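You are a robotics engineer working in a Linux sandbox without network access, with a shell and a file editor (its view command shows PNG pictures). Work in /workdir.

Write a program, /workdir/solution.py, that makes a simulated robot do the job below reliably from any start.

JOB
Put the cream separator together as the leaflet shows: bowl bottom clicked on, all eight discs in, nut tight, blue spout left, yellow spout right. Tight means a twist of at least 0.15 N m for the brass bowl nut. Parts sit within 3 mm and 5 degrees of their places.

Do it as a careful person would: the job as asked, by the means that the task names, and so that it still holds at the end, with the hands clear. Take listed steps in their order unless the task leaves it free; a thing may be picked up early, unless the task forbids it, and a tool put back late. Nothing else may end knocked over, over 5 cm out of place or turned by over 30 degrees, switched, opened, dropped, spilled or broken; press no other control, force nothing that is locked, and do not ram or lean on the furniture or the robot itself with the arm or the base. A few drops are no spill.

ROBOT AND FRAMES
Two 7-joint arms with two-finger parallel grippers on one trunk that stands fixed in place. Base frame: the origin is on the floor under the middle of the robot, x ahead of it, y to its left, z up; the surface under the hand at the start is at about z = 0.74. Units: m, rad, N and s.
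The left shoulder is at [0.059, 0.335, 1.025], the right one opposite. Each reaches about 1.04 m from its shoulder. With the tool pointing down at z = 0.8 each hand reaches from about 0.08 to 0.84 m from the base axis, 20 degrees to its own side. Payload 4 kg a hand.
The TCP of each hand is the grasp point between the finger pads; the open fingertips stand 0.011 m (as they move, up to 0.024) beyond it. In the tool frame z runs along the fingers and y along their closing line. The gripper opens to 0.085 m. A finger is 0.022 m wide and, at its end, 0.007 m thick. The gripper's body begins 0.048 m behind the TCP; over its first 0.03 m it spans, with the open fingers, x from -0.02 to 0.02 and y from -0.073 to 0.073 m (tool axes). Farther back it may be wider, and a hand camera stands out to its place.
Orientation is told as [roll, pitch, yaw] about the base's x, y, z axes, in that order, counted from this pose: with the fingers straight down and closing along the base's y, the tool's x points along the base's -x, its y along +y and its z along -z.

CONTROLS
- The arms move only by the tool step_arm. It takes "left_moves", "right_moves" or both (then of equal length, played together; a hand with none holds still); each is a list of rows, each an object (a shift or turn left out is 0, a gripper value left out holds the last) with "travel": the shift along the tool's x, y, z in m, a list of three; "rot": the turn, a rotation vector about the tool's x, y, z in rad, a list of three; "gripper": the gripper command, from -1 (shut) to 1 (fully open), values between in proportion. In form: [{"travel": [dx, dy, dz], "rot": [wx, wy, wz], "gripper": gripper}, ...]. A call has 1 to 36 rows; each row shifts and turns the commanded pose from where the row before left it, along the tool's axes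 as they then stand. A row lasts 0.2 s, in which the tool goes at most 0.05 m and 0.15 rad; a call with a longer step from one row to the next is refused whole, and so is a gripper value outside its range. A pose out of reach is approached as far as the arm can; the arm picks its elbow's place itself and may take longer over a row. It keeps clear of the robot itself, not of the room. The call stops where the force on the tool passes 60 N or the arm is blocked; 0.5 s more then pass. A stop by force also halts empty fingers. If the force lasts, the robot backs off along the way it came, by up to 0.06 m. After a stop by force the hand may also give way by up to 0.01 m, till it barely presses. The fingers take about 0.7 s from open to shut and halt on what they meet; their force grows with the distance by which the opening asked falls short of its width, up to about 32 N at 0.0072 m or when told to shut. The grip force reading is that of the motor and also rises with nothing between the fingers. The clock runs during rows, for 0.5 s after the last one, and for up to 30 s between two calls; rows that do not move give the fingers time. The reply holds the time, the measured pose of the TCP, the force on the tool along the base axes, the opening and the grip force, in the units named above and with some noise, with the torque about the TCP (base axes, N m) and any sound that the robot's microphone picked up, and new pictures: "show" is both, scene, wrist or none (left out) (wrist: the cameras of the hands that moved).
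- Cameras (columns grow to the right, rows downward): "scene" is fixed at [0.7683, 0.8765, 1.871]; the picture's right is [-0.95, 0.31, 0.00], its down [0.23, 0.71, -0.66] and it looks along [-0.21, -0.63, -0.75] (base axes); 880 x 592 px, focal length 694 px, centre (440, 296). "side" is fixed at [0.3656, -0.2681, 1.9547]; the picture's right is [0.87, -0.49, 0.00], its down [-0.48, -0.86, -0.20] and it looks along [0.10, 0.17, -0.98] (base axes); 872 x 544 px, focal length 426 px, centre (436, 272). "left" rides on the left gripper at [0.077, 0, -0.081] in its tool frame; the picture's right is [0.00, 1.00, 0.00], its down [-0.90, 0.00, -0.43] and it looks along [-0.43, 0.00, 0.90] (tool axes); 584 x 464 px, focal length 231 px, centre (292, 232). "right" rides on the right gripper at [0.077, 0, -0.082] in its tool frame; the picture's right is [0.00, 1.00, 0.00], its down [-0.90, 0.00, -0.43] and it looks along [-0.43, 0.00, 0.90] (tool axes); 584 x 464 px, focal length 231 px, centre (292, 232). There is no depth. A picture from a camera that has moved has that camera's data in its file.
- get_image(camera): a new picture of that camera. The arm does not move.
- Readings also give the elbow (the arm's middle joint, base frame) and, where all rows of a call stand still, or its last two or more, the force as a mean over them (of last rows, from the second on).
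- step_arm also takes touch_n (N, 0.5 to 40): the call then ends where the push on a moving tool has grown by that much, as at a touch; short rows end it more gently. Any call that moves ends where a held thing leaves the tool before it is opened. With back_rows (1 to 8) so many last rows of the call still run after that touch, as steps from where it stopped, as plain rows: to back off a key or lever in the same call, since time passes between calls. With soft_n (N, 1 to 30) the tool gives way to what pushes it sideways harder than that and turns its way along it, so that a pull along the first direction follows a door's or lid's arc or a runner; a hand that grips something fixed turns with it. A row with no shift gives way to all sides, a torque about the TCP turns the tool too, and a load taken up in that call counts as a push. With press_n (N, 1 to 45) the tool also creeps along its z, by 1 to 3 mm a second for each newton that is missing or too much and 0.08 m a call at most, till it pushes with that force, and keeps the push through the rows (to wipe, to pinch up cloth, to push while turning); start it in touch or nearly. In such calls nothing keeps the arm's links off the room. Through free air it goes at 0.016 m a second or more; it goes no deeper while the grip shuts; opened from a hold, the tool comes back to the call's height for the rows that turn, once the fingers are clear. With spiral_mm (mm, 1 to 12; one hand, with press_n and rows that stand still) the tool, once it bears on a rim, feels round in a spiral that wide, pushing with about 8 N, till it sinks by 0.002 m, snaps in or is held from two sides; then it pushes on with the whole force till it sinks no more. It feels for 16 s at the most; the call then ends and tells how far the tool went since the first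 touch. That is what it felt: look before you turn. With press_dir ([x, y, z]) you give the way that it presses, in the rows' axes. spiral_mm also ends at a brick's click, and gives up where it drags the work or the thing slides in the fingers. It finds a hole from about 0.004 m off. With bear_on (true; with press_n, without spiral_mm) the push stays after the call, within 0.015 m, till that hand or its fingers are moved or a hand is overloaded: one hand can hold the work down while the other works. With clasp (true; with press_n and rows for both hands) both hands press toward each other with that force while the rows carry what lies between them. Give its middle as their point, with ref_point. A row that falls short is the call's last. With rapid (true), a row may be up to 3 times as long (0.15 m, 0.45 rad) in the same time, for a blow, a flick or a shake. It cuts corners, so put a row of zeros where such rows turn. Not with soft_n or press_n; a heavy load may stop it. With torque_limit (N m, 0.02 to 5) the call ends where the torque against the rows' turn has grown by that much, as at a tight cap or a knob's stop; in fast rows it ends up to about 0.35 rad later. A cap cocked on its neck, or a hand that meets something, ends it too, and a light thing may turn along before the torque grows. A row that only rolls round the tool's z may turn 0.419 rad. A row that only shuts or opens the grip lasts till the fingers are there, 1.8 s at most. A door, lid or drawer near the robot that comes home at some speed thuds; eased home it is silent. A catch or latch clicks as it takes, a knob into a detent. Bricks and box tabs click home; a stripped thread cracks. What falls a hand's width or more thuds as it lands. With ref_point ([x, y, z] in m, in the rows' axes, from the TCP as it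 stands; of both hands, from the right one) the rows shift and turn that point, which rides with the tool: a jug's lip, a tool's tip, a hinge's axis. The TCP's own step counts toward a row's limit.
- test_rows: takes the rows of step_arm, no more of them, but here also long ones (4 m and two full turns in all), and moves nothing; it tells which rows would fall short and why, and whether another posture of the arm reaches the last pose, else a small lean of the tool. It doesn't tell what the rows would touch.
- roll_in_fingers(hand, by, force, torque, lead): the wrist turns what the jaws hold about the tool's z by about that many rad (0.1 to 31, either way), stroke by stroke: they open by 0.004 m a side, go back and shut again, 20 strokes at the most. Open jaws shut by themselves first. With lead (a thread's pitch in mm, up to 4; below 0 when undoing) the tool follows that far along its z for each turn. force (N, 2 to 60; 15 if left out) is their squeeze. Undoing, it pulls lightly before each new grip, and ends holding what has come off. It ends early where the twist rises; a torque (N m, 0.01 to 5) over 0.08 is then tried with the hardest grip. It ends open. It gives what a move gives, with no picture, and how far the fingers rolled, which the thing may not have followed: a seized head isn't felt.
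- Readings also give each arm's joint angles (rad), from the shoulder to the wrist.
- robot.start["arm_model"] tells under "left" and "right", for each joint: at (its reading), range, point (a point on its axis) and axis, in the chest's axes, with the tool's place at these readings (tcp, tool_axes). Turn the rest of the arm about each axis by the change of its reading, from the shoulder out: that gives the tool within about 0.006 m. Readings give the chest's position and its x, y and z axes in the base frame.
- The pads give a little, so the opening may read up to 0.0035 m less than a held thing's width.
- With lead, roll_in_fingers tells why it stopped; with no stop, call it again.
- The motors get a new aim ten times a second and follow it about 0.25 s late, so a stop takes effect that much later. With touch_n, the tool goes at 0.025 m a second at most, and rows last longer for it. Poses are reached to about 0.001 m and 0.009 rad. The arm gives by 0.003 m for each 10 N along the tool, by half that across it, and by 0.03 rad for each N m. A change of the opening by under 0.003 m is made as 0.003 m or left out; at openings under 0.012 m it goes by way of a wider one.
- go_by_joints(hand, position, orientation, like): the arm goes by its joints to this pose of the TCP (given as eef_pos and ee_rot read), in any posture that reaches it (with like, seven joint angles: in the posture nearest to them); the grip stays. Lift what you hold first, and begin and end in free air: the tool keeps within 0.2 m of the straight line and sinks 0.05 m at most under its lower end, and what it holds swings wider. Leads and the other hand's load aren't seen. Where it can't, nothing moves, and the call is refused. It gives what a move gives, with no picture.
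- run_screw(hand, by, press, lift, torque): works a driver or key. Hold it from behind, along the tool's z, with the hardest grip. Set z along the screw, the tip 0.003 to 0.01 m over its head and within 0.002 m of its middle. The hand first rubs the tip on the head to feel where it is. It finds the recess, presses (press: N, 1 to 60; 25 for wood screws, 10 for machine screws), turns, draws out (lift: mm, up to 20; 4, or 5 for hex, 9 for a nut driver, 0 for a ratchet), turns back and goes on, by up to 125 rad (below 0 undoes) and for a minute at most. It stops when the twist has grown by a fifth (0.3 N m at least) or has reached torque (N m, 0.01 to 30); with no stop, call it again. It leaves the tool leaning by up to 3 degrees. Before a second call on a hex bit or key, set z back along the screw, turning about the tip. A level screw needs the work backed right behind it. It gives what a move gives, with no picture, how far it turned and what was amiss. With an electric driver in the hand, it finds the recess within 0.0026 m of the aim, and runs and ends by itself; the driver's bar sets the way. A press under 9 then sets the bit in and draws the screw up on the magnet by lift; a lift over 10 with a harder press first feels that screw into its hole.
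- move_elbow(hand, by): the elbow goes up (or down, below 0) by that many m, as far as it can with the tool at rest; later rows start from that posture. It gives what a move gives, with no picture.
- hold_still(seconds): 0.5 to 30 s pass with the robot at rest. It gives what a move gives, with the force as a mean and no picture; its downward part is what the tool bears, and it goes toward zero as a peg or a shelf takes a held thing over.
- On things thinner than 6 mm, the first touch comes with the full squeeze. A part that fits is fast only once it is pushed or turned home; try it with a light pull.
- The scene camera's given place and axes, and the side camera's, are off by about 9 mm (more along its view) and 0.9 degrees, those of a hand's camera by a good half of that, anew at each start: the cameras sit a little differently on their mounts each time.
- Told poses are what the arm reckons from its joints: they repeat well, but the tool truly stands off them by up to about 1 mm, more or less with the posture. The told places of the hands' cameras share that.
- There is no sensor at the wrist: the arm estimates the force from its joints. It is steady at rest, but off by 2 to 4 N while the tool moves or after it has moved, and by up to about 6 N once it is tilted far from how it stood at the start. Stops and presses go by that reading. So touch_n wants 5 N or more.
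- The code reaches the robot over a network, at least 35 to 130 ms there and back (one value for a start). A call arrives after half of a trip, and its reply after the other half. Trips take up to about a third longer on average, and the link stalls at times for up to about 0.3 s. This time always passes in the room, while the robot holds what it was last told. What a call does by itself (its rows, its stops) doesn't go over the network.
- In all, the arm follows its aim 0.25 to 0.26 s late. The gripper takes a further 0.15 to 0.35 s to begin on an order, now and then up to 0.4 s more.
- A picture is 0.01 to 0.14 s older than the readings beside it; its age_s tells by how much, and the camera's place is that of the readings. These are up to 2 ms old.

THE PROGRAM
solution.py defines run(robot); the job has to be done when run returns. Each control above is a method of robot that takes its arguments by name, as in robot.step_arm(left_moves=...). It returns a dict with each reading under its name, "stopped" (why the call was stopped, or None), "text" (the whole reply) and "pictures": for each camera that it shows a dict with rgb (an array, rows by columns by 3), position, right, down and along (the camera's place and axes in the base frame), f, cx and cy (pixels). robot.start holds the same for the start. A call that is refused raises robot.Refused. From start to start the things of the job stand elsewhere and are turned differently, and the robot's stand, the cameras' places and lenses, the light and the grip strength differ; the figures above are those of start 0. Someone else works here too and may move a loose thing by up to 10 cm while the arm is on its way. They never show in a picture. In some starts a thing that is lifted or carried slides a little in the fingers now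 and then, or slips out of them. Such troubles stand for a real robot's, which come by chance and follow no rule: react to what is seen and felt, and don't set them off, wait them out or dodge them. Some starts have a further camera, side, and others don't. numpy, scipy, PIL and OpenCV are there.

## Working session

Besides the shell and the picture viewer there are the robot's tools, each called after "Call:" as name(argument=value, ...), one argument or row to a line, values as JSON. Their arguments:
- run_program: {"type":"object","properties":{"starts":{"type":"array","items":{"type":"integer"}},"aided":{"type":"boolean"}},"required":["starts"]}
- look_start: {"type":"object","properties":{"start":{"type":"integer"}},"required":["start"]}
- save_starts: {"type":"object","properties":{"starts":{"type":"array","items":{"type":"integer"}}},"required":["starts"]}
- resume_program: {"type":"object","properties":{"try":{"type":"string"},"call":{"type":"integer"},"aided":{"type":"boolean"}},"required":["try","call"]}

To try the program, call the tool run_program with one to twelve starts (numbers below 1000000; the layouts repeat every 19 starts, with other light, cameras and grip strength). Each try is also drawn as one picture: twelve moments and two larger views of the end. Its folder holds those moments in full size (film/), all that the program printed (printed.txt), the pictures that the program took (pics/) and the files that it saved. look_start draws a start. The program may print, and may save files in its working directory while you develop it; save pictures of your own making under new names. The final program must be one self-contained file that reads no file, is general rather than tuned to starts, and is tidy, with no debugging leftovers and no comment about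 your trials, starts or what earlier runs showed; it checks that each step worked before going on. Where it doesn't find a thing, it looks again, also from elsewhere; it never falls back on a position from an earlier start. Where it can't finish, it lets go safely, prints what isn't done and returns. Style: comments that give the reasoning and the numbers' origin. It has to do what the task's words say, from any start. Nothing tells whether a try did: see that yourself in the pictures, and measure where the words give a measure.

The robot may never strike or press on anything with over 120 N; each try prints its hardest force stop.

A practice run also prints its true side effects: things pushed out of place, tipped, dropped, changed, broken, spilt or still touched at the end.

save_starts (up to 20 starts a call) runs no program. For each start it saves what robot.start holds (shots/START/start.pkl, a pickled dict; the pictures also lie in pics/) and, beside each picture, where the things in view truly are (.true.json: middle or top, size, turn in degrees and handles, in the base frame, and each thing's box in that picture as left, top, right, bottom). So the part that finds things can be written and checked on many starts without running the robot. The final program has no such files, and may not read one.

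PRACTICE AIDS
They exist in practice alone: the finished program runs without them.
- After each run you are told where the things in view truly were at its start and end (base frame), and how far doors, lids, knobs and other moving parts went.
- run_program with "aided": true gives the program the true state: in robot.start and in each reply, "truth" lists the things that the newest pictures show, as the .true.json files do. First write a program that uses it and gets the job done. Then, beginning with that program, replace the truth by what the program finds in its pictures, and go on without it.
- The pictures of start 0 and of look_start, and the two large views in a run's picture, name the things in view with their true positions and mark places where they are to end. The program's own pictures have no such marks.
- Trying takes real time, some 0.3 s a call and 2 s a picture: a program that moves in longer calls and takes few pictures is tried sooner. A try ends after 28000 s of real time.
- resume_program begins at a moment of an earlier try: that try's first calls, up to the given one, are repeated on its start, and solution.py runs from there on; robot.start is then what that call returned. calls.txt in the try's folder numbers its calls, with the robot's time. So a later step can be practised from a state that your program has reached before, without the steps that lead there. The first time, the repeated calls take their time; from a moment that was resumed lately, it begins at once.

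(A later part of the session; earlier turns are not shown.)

View /workdir/pics/m0.png

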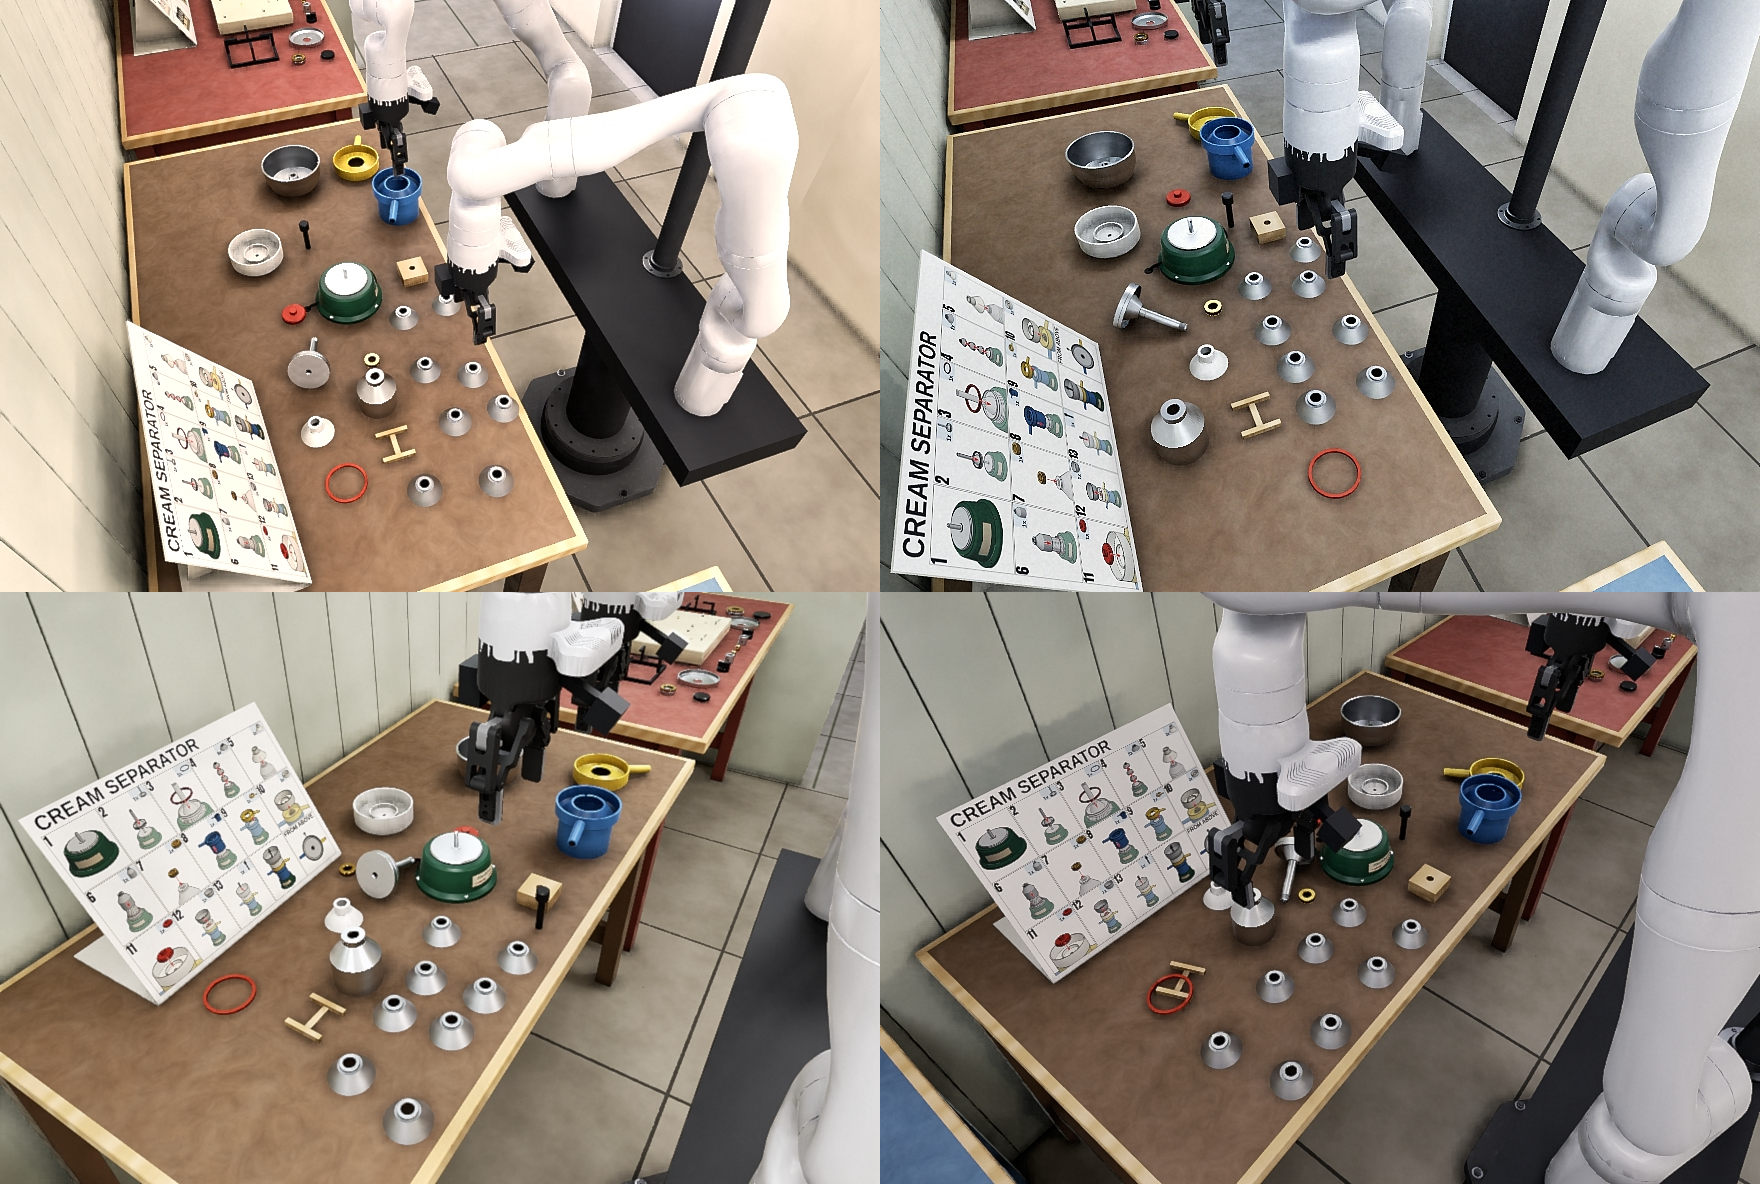

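View /workdir/pics/m4.png

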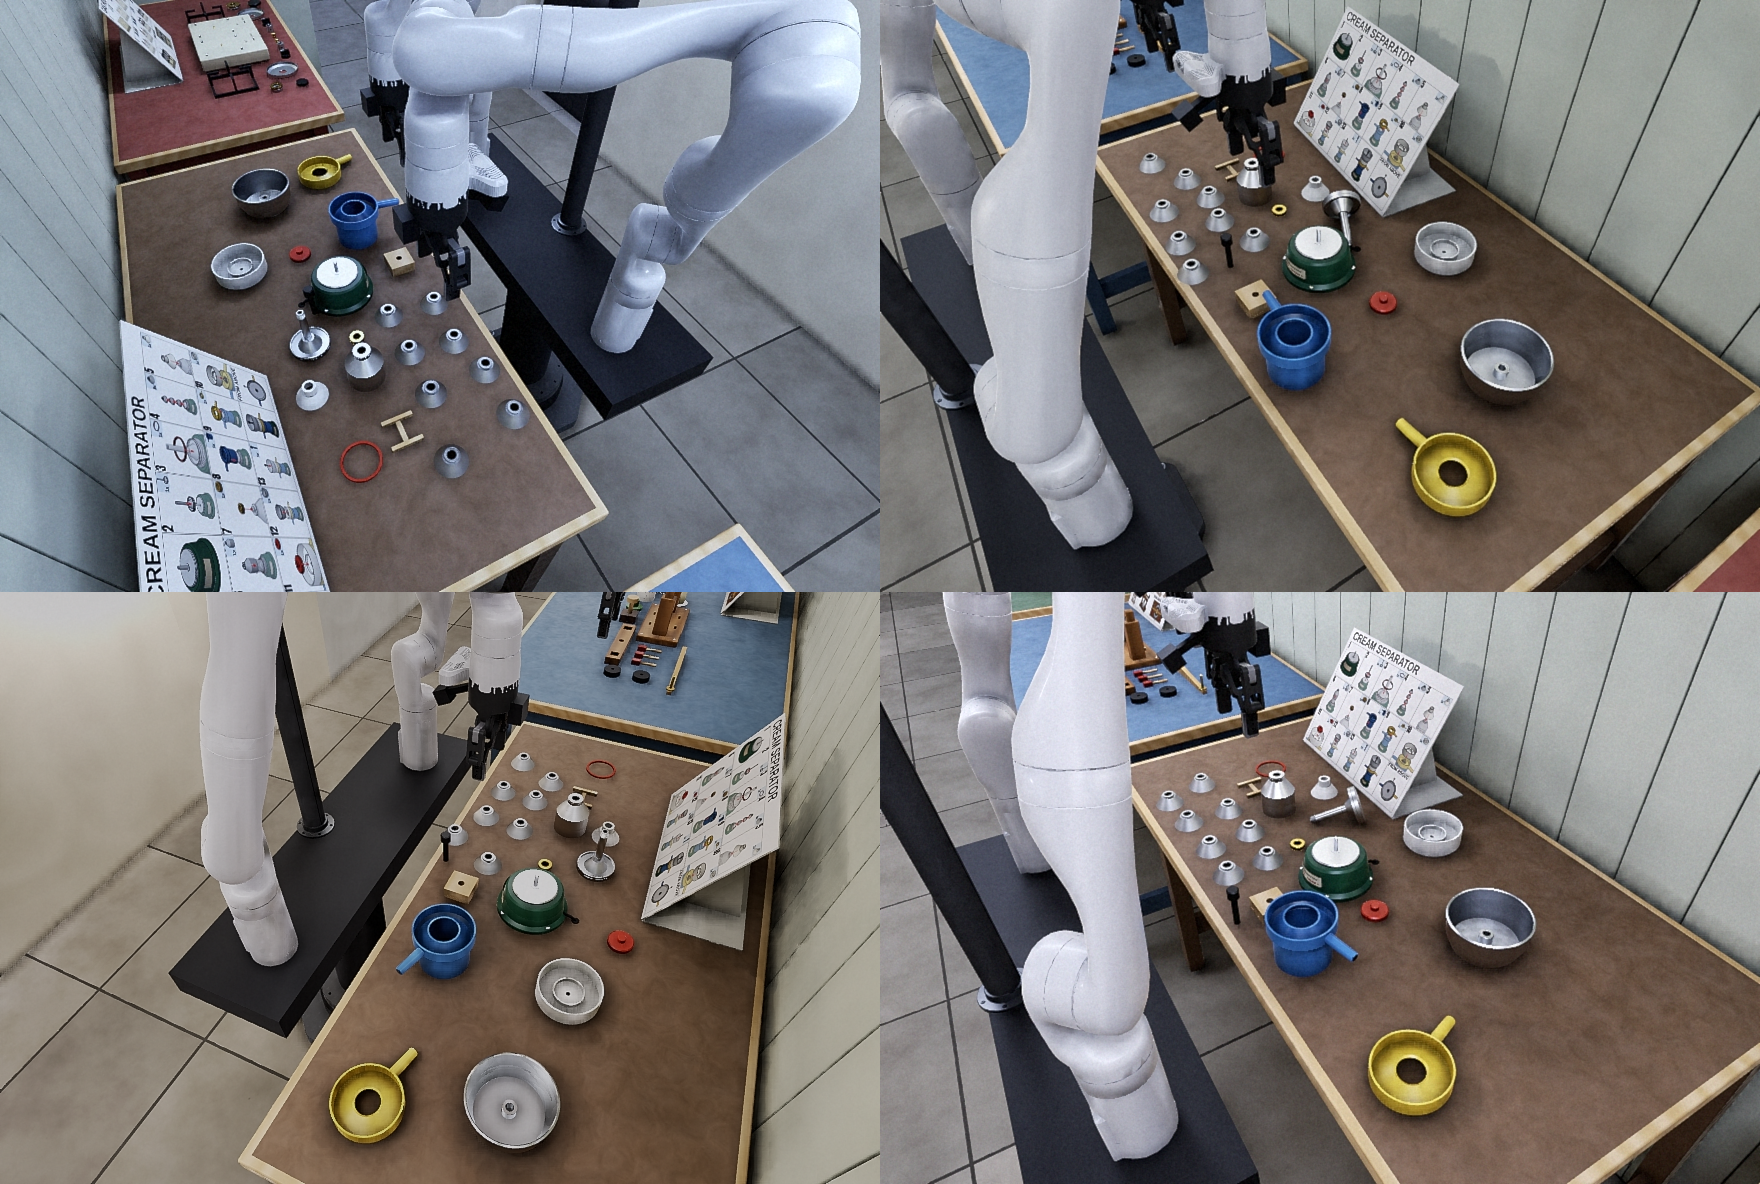

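View /workdir/pics/m8.png

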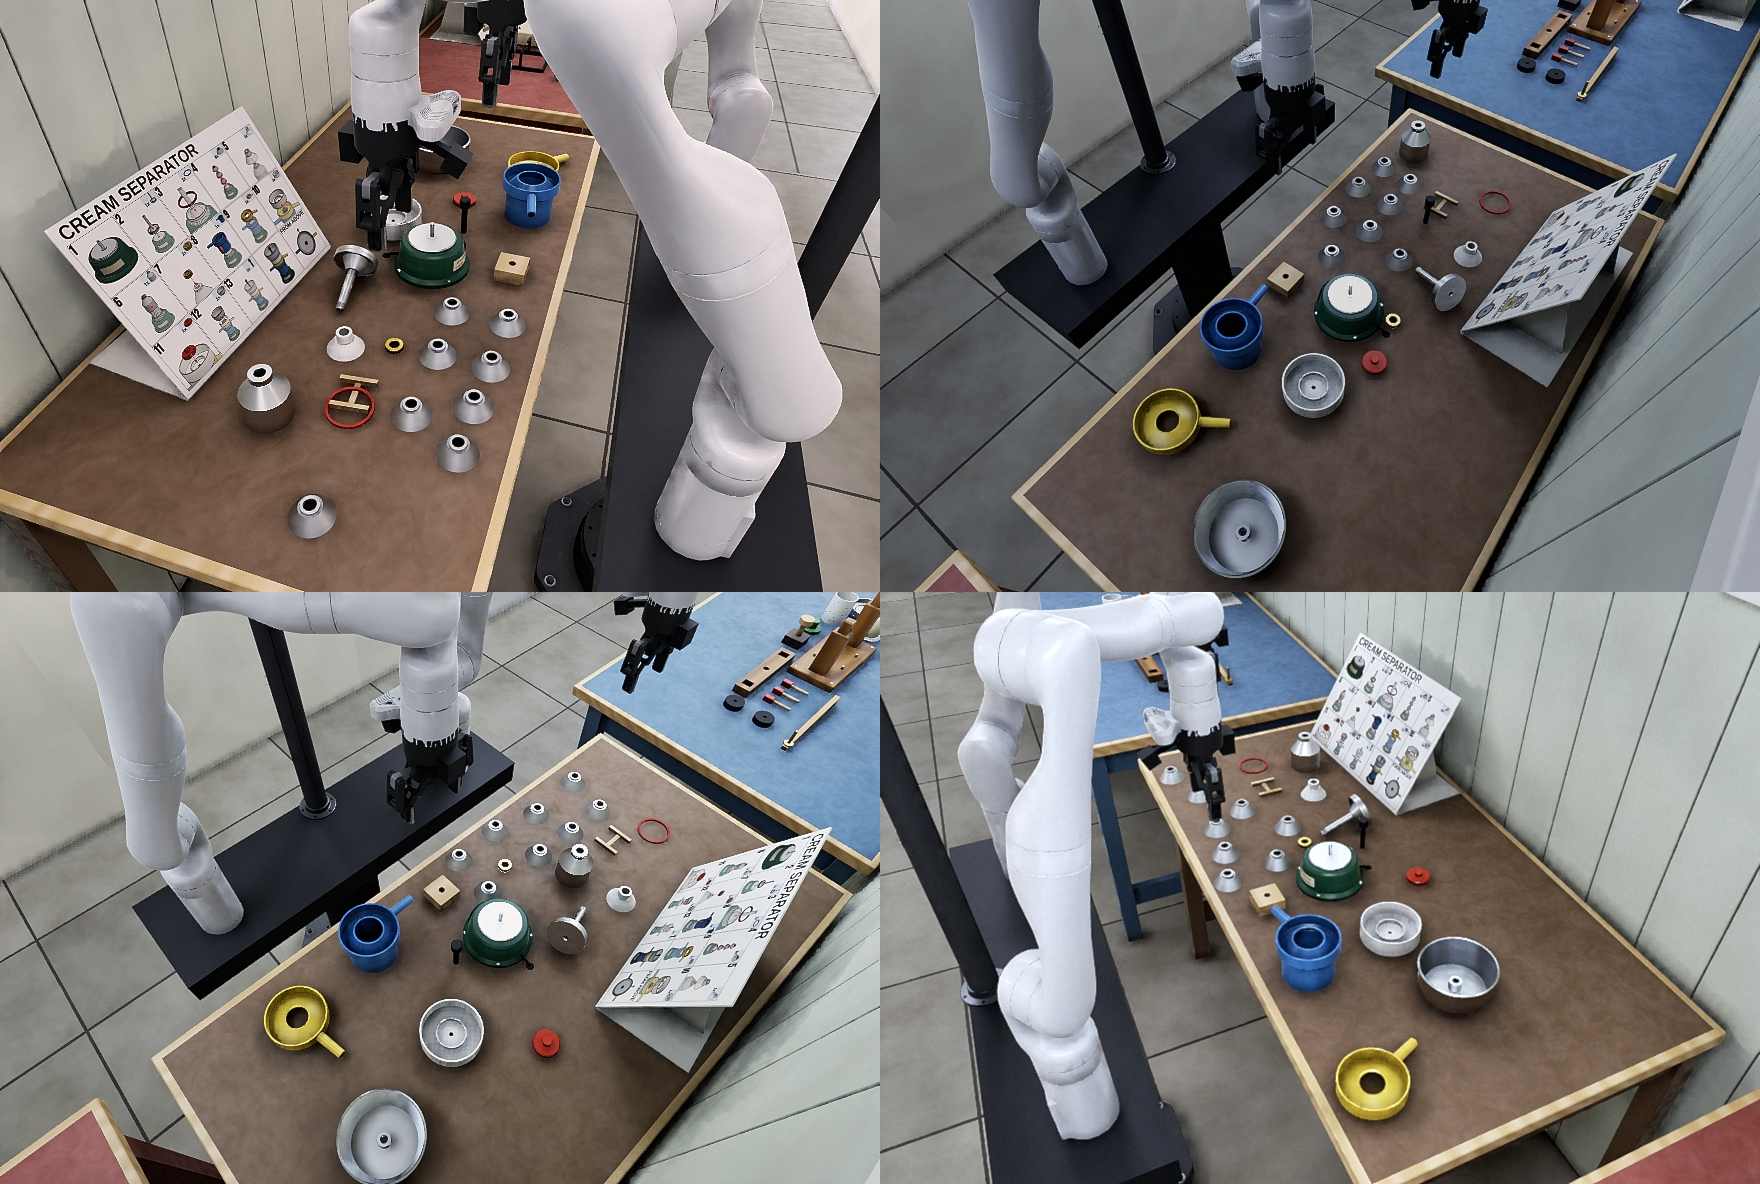

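View /workdir/pics/m12.png

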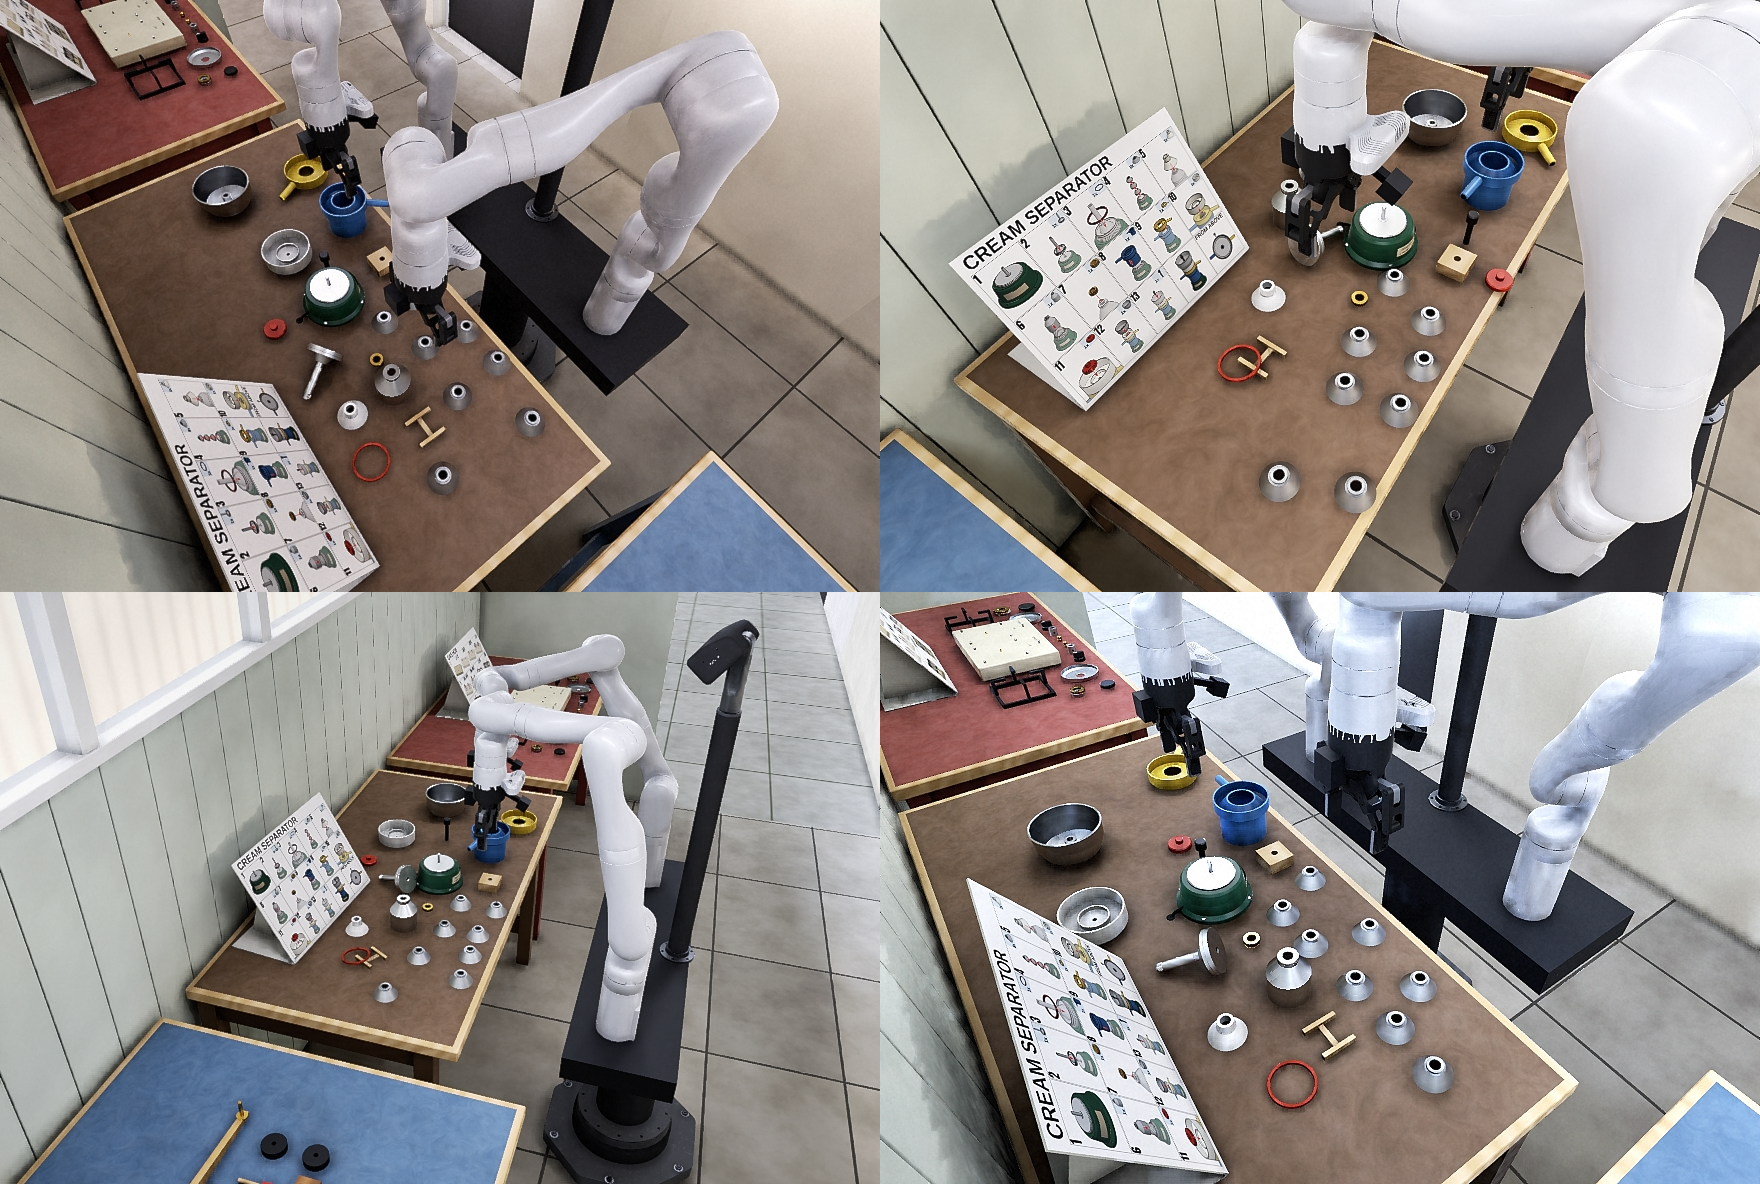

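View /workdir/pics/m16.png

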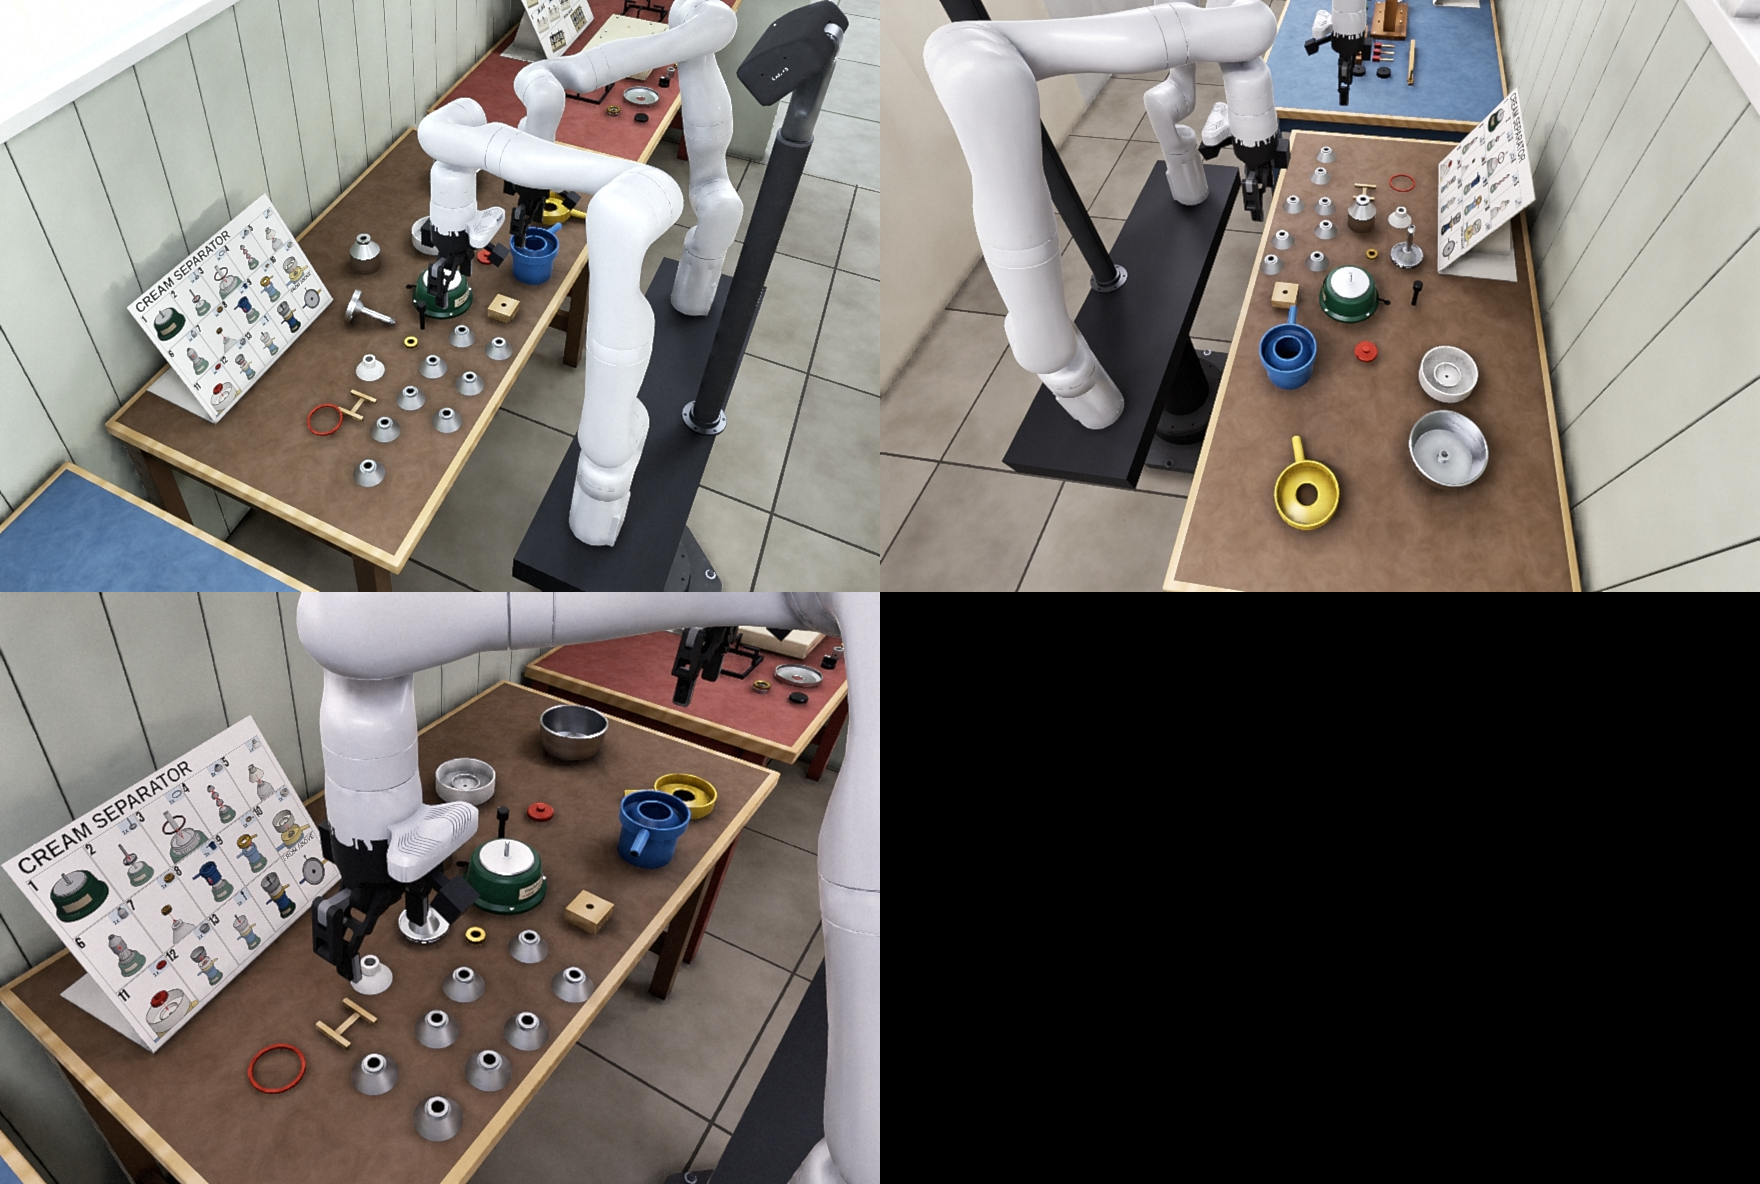

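```bash
mkdir -p /workdir/dev; cd /workdir; cat > dev/lib0.py <<'EOF'
import numpy as np, pickle, time
from scipy.spatial.transform import Rotation as Rot
R0 = np.diag([-1., 1., -1.])
def rpy2R(rpy): return Rot.from_euler('xyz', rpy).as_matrix() @ R0
def R2rpy(R): return Rot.from_matrix(R @ R0).as_euler('xyz')
def rv(v): return Rot.from_rotvec(np.asarray(v, float)).as_matrix()
def down(yaw=0.): return rpy2R([0, 0, yaw])
class B:
    def __init__(s, robot):
        s.r = robot; s.last = robot.start; s.log = []
    def pose(s, h): return np.array(s.last[h + '_eef_pos']), rpy2R(s.last[h + '_ee_rot'])
    def rows(s, p, R, p1, R1, step=0.045, astep=0.14):
        d = p1 - p; w = Rot.from_matrix(R.T @ R1).as_rotvec()
        n = max(1, int(np.ceil(max(np.linalg.norm(d) / step, np.linalg.norm(w) / astep))))
        out = []
        for i in range(n):
            Ri = R @ rv(w * i / n)
            out.append({'travel': (Ri.T @ d / n).tolist(), 'rot': (w / n).tolist()})
        return out
    def call(s, h, rows, **kw):
        while rows:
            s.last = s.r.step_arm(**{h + '_moves': rows[:36]}, **kw); rows = rows[36:]
            if s.last['stopped']: print('STOP', s.last['stopped']); break
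        return s.last
    def go(s, h, p1, R1=None, grip=None, step=0.045, astep=0.14, **kw):
        p, R = s.pose(h)
        R1 = R if R1 is None else R1
        rows = s.rows(p, R, np.array(p1, float), R1, step, astep)
        if grip is not None: rows[0]['gripper'] = grip
        return s.call(h, rows, **kw)
    def grip(s, h, w):
        return s.call(h, [{'gripper': float(np.clip(w / 0.085 * 2 - 1, -1, 1))}])
    def pic(s, cam, tag=''):
        r = s.r.get_image(camera=cam)
        p = r['pictures'][cam]
        s.log.append((tag, cam, p, {k: v for k, v in r.items() if k != 'pictures'}))
        return p
    def say(s, h, tag=''):
        l = s.last
        print(tag, 't', l.get('t'), l[h + '_eef_pos'], l[h + '_ee_rot'], 'F', l[h + '_wrist_force'], 'M', l[h + '_moment'], 'op', l[h + '_opening'], l[h + '_finger_force'], l['stopped'])
    def dump(s): pickle.dump(s.log, open('log.pkl', 'wb'))
CAMP = np.array([0.077, 0, -0.081]); 
def look_pose(target, dist, elev, az):
    """tool pose so the camera looks at target from dist; elev = look-down angle, az = heading of the view"""
    al = np.array([np.cos(elev) * np.cos(az), np.cos(elev) * np.sin(az), -np.sin(elev)])
    tilt = np.pi / 2 - np.arcsin(0.43) - elev
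    R = rv([0, 0, az]) @ rv([0, -tilt, 0]) @ R0
    return np.asarray(target) - dist * al - R @ CAMP, R
EOF
python3 - <<'EOF'
import pickle,numpy as np
s=pickle.load(open('shots/0/start.pkl','rb'))
def ray(p,u,v): 
    d=p['along']+p['right']*(u-p['cx'])/p['f']+p['down']*(v-p['cy'])/p['f']; return p['position'],d/np.linalg.norm(d)
def bp(p,u,v,z):
    o,d=ray(p,u,v); return o+d*(z-o[2])/d[2]
def tri(rs):
    A=sum(np.eye(3)-np.outer(d,d) for o,d in rs); b=sum((np.eye(3)-np.outer(d,d))@o for o,d in rs); return np.linalg.solve(A,b)
sc=s['pictures']['scene']; sd=s['pictures']['side']; L=s['pictures']['left']; R=s['pictures']['right']
print(bp(sc,310,583,.74),bp(sc,254,380,.74))
print(tri([ray(sc,127,321),ray(sd,611,119)]))
print('base',tri([ray(L,76,270),ray(R,340,268)]), 'nut',bp(L,200,252,.75),bp(R,429,247,.75),'block',bp(L,46,168,.77),'bottom',bp(sc,308,372,.775),'plug',bp(sc,307,249,.74))
EOF
```

```text
[0.84335848 0.43920443 0.74      ] [0.87291208 0.01841461 0.74      ]
[1.02939894 0.02936062 0.99308611]
base [ 0.63925881 -0.12980076  0.79495952] nut [0.62868274 0.05670659 0.75      ] [0.62857628 0.03699254 0.75      ] block [ 0.47952707 -0.12920823  0.77      ] bottom [0.76824077 0.05856152 0.775     ] plug [ 0.7041697  -0.31238591  0.74      ]
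```

```bash
cd /workdir; cat dev/lib0.py > solution.py; cat >> solution.py <<'EOF'
def run(robot):
    b = B(robot)
    print([m for m in dir(robot) if not m.startswith('_')])
    a = np.array([0.843, 0.439, 0.74]); e = np.array([0.873, 0.018, 0.74]) - a; u = np.array([0.157, 0.011, 0.253])
    for fu in (0.72, 0.45, 0.18):
        for fe in ((0.15, 0.5, 0.85) if fu != 0.45 else (0.85, 0.5, 0.15)):
            t = a + e * fe + u * fu
            p, R = look_pose(t, 0.155, np.radians(36 if fu > .3 else 48), 0.07)
            b.go('left', p, R)
            b.say('left', str(p.round(4)))
            b.pic('left', 'leaf')
    print(b.last['text'])
    b.go('left', [0.5, 0.3, 1.05], down())
    b.dump()
EOF
```

```text
(no output)
```

Call:
run_program(
  starts=[0],
  aided=true,
)

```text
start 0: the program ran to its end; ended at 23 s after 19 calls; force stops 0; side effects: none; picture: runs/002_start0/film.png
truly, at the start (base frame, m): red rubber ring middle [0.745, 0.288, 0.742], turned -81.0 degrees; separator disc middle [0.444, -0.046, 0.753], turned 99.0 degrees; separator disc middle [0.454, 0.143, 0.753], turned -173.0 degrees; separator disc middle [0.426, 0.234, 0.753], turned -94.0 degrees; separator disc middle [0.494, 0.368, 0.753], turned 121.0 degrees; separator disc middle [0.542, -0.039, 0.753], turned -163.0 degrees; separator disc middle [0.54, 0.102, 0.753], turned -94.0 degrees; separator disc middle [0.523, 0.232, 0.753], turned -7.0 degrees; separator disc middle [0.619, 0.344, 0.753], turned -34.0 degrees; white top disc middle [0.772, 0.171, 0.758], turned -125.0 degrees; separator bowl hood middle [0.648, 0.144, 0.784], turned -91.0 degrees; blue skim spout middle [0.467, -0.339, 0.786], turned -112.0 degrees; yellow cream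 spout middle [0.504, -0.588, 0.756], turned -107.0 degrees; white float chamber middle [0.806, -0.314, 0.76], turned -18.0 degrees; red float middle [0.76, -0.12, 0.75], turned -51.0 degrees; steel milk tank middle [0.676, -0.552, 0.773], turned 87.0 degrees
truly, at the end (base frame, m): red rubber ring middle [0.745, 0.288, 0.742], turned -81.0 degrees; separator disc middle [0.444, -0.046, 0.753], turned 99.0 degrees; separator disc middle [0.454, 0.143, 0.753], turned -173.0 degrees; separator disc middle [0.426, 0.234, 0.753], turned -94.0 degrees; separator disc middle [0.494, 0.368, 0.753], turned 121.0 degrees; separator disc middle [0.542, -0.039, 0.753], turned -163.0 degrees; separator disc middle [0.54, 0.102, 0.753], turned -94.0 degrees; separator disc middle [0.523, 0.232, 0.753], turned -7.0 degrees; separator disc middle [0.619, 0.344, 0.753], turned -34.0 degrees; white top disc middle [0.772, 0.171, 0.758], turned -125.0 degrees; separator bowl hood middle [0.648, 0.144, 0.784], turned -91.0 degrees; blue skim spout middle [0.467, -0.339, 0.786], turned -112.0 degrees; yellow cream spout middle [0.504, -0.588, 0.756], turned -107.0 degrees; white float chamber middle [0.806, -0.314, 0.76], turned -18.0 degrees; red float middle [0.76, -0.12, 0.75], turned -51.0 degrees; steel milk tank middle [0.676, -0.552, 0.773], turned 87.0 degrees
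['Refused', 'start']
[0.9415 0.3824 0.9789] t 3.6 [0.8818, 0.361, 0.9841] [0.002, -0.43, 0.058] F [-1.1, -1.0, -0.7] M [0.13, -0.05, 0.14] op 0.0853 0.0 None
[0.952  0.2351 0.9789] t 4.6 [0.8834, 0.357, 0.9838] [0.002, -0.433, 0.059] F [-0.3, 0.3, 0.7] M [0.01, 0.15, 0.04] op 0.0853 0.1 None
[0.9625 0.0877 0.9789] t 6.3 [0.8834, 0.3559, 0.9836] [0.002, -0.433, 0.059] F [-0.7, -0.6, -0.1] M [0.06, 0.09, 0.06] op 0.0853 0.0 None
[0.9201 0.0848 0.9106] t 7.8 [0.8983, 0.2299, 0.9491] [0.0, -0.467, 0.064] F [-0.2, -0.7, -1.0] M [0.1, 0.0, 0.17] op 0.0853 0.1 None
[0.9096 0.2321 0.9106] t 8.9 [0.91, 0.232, 0.9096] [0.0, -0.501, 0.073] F [-0.3, 0.1, -0.6] M [0.02, 0.14, 0.12] op 0.0853 0.0 None
[0.8991 0.3795 0.9106] t 10.5 [0.8994, 0.3804, 0.912] [-0.002, -0.501, 0.072] F [-0.2, -0.5, -2.2] M [0.07, -0.12, 0.12] op 0.0853 0.0 None
[0.8689 0.3774 0.845 ] t 11.6 [0.8697, 0.3777, 0.8453] [0.0, -0.29, 0.07] F [-0.2, -0.6, -0.6] M [0.16, -0.03, 0.05] op 0.0853 0.1 None
[0.8794 0.23   0.845 ] t 17.6 [0.8729, 0.2789, 0.8435] [0.004, -0.294, 0.068] F [0.4, -0.6, 0.7] M [0.11, 0.39, 0.09] op 0.0853 0.2 None
[0.8899 0.0827 0.845 ] t 19.4 [0.873, 0.2595, 0.8441] [0.0, -0.298, 0.068] F [-1.1, -0.1, 0.5] M [0.03, 0.03, 0.08] op 0.0853 0.0 None
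t: 19.4
left_eef_pos: [0.873, 0.2595, 0.8441]
left_ee_rot: [0.0, -0.298, 0.068]
left_wrist_force: [-1.1, -0.1, 0.5]
left_moment: [0.03, 0.03, 0.08]
left_opening: 0.0853
left_finger_force: 0.0
left_joint angles: [0.117, 1.433, -1.799, 0.021, 1.857, 1.421, 2.937]
left_elbow: [0.4751, 0.295, 1.089]
left hand out of reach, approached as far as the arm can: row 1 (row 1: joint 4 at its end (1 is at the shoulder); short by 0.02 m and 0.0 rad)
right_eef_pos: [0.5026, -0.2074, 1.0318]
right_ee_rot: [0.0, 0.0, -0.002]
right_wrist_force: [1.8, 1.3, 1.8]
right_moment: [-0.15, 0.0, 0.0]
right_opening: 0.0853
right_finger_force: 0.1
right_joint angles: [-0.351, 0.583, -1.07, 1.414, 0.508, 1.44, 2.428]
right_elbow: [0.27, -0.4157, 1.3791]
left joints allow a turn about the tool's z of: [0.175, -5.934]
chest position: [-0.0, -0.0002, 1.0248]
chest axes: [[1.0, 0.0, 0.0], [0.0, 1.0, 0.0], [0.0, 0.0, 1.0]]
```

```bash
cd /workdir; ls runs/002_start0 runs/002_start0/pics; cat runs/002_start0/calls.txt | head -8; python3 -c "
from PIL import Image
import glob
fs=sorted(glob.glob('runs/002_start0/pics/*left.png'))
print(fs)
fs=fs[-9:]
W=Image.new('RGB',(584*3,464*3))
for i,f in enumerate(fs): W.paste(Image.open(f).rotate(180),((i%3)*584,(i//3)*464))
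W.save('pics/a.png')"
```

```text
runs/002_start0:
calls.txt
film
film.png
log.pkl
pics
printed.txt
solution.py

runs/002_start0/pics:
000_left.json
000_left.png
000_right.json
000_right.png
000_scene.json
000_scene.png
000_side.json
000_side.png
002_left.json
002_left.png
004_left.json
004_left.png
007_left.json
007_left.png
009_left.json
009_left.png
011_left.json
011_left.png
013_left.json
013_left.png
016_left.json
016_left.png
019_left.json
019_left.png
021_left.json
021_left.png
1 3.6 s step_arm
2 3.7 s get_image
3 4.6 s step_arm
4 4.6 s get_image
5 6.3 s step_arm
6 6.4 s get_image
7 7.8 s step_arm
8 7.9 s get_image
['runs/002_start0/pics/000_left.png', 'runs/002_start0/pics/002_left.png', 'runs/002_start0/pics/004_left.png', 'runs/002_start0/pics/007_left.png', 'runs/002_start0/pics/009_left.png', 'runs/002_start0/pics/011_left.png', 'runs/002_start0/pics/013_left.png', 'runs/002_start0/pics/016_left.png', 'runs/002_start0/pics/019_left.png', 'runs/002_start0/pics/021_left.png']
```

View /workdir/pics/a.png

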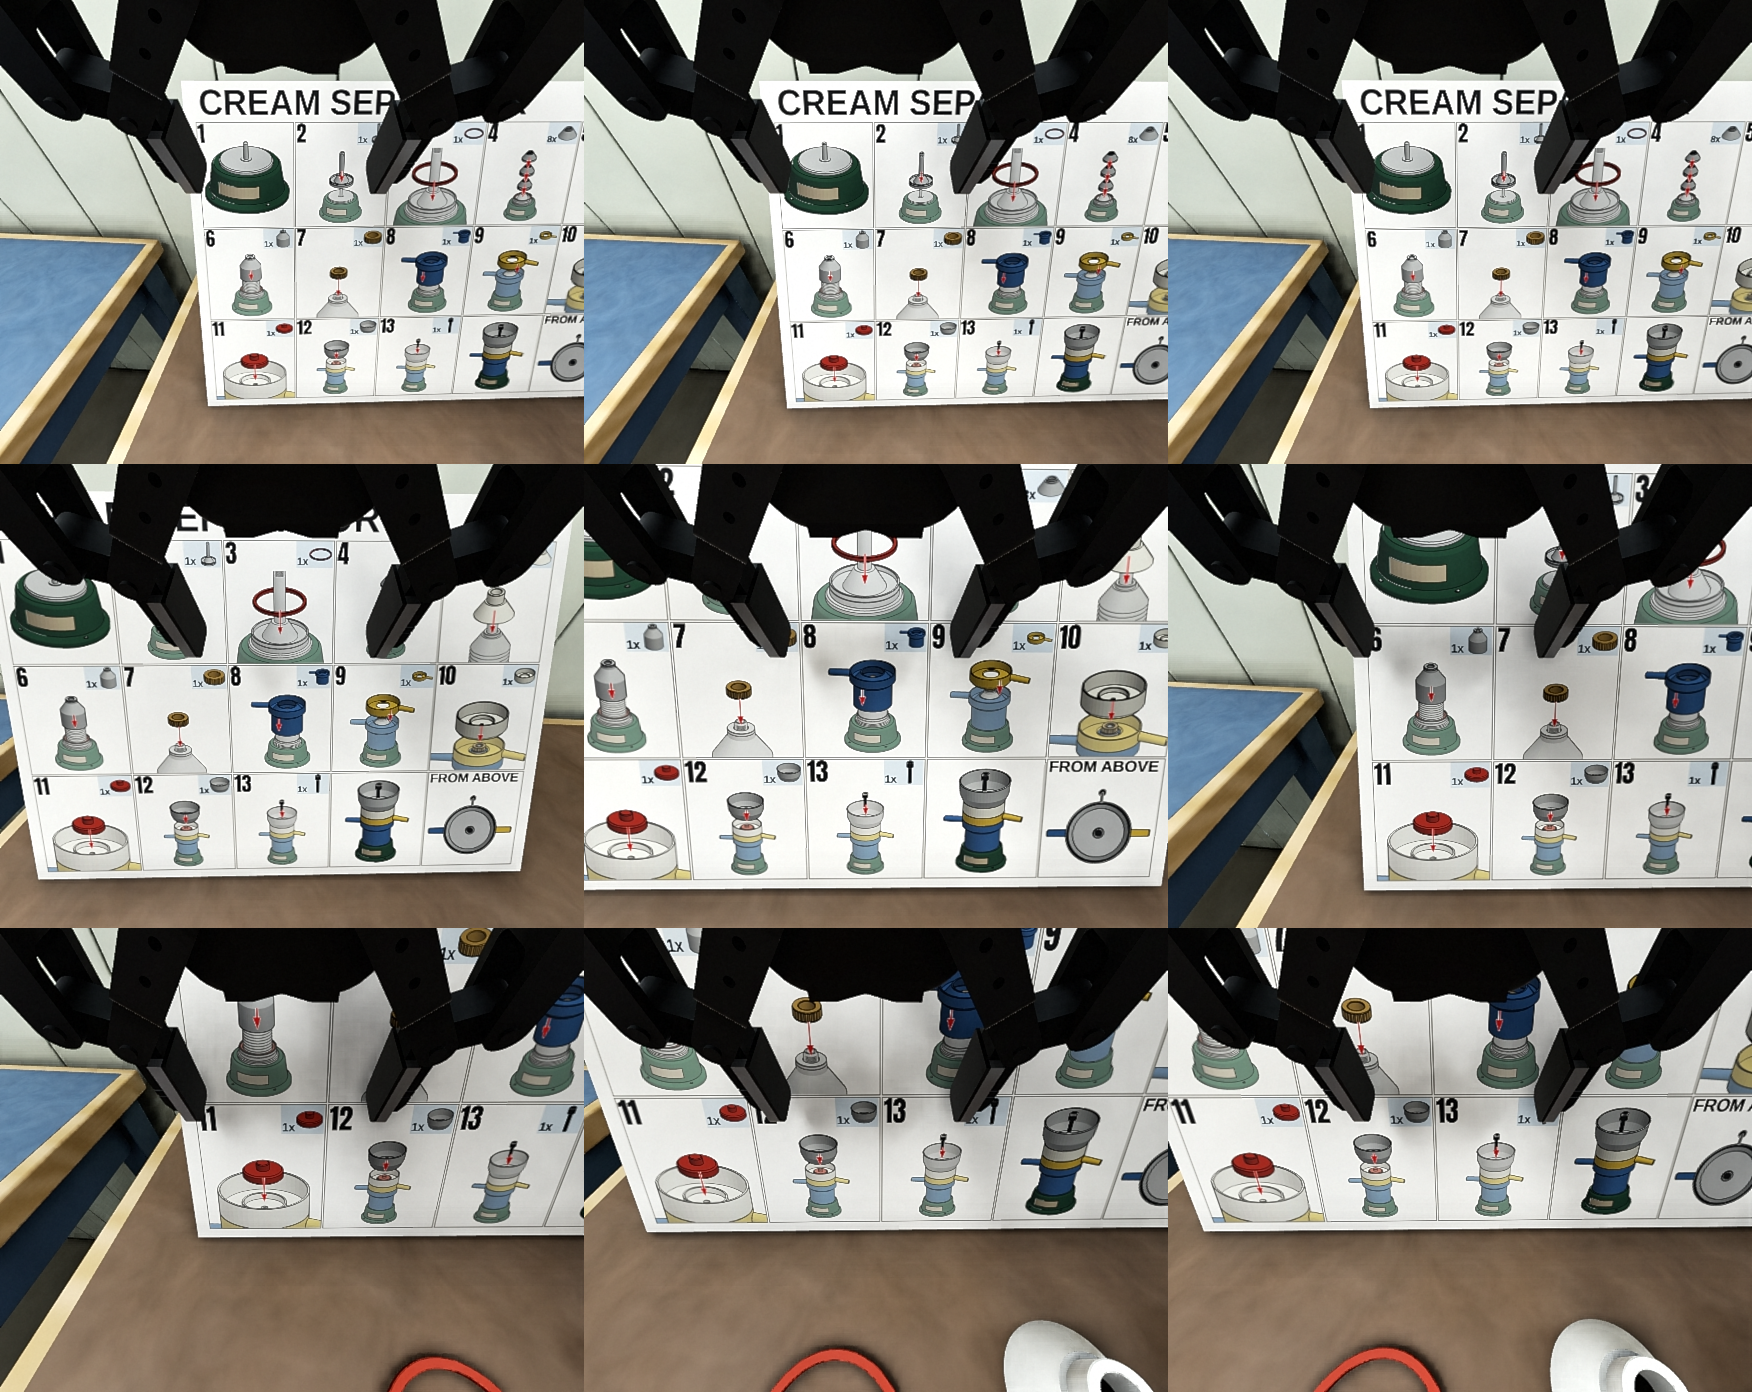

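```bash
cd /workdir; python3 -c "
from PIL import Image
a=Image.open('runs/002_start0/pics/011_left.png').rotate(180).crop((0,40,584,430)).resize((584*3,390*3),Image.LANCZOS)
a.save('pics/a.png')"
```

```text
(no output)
```

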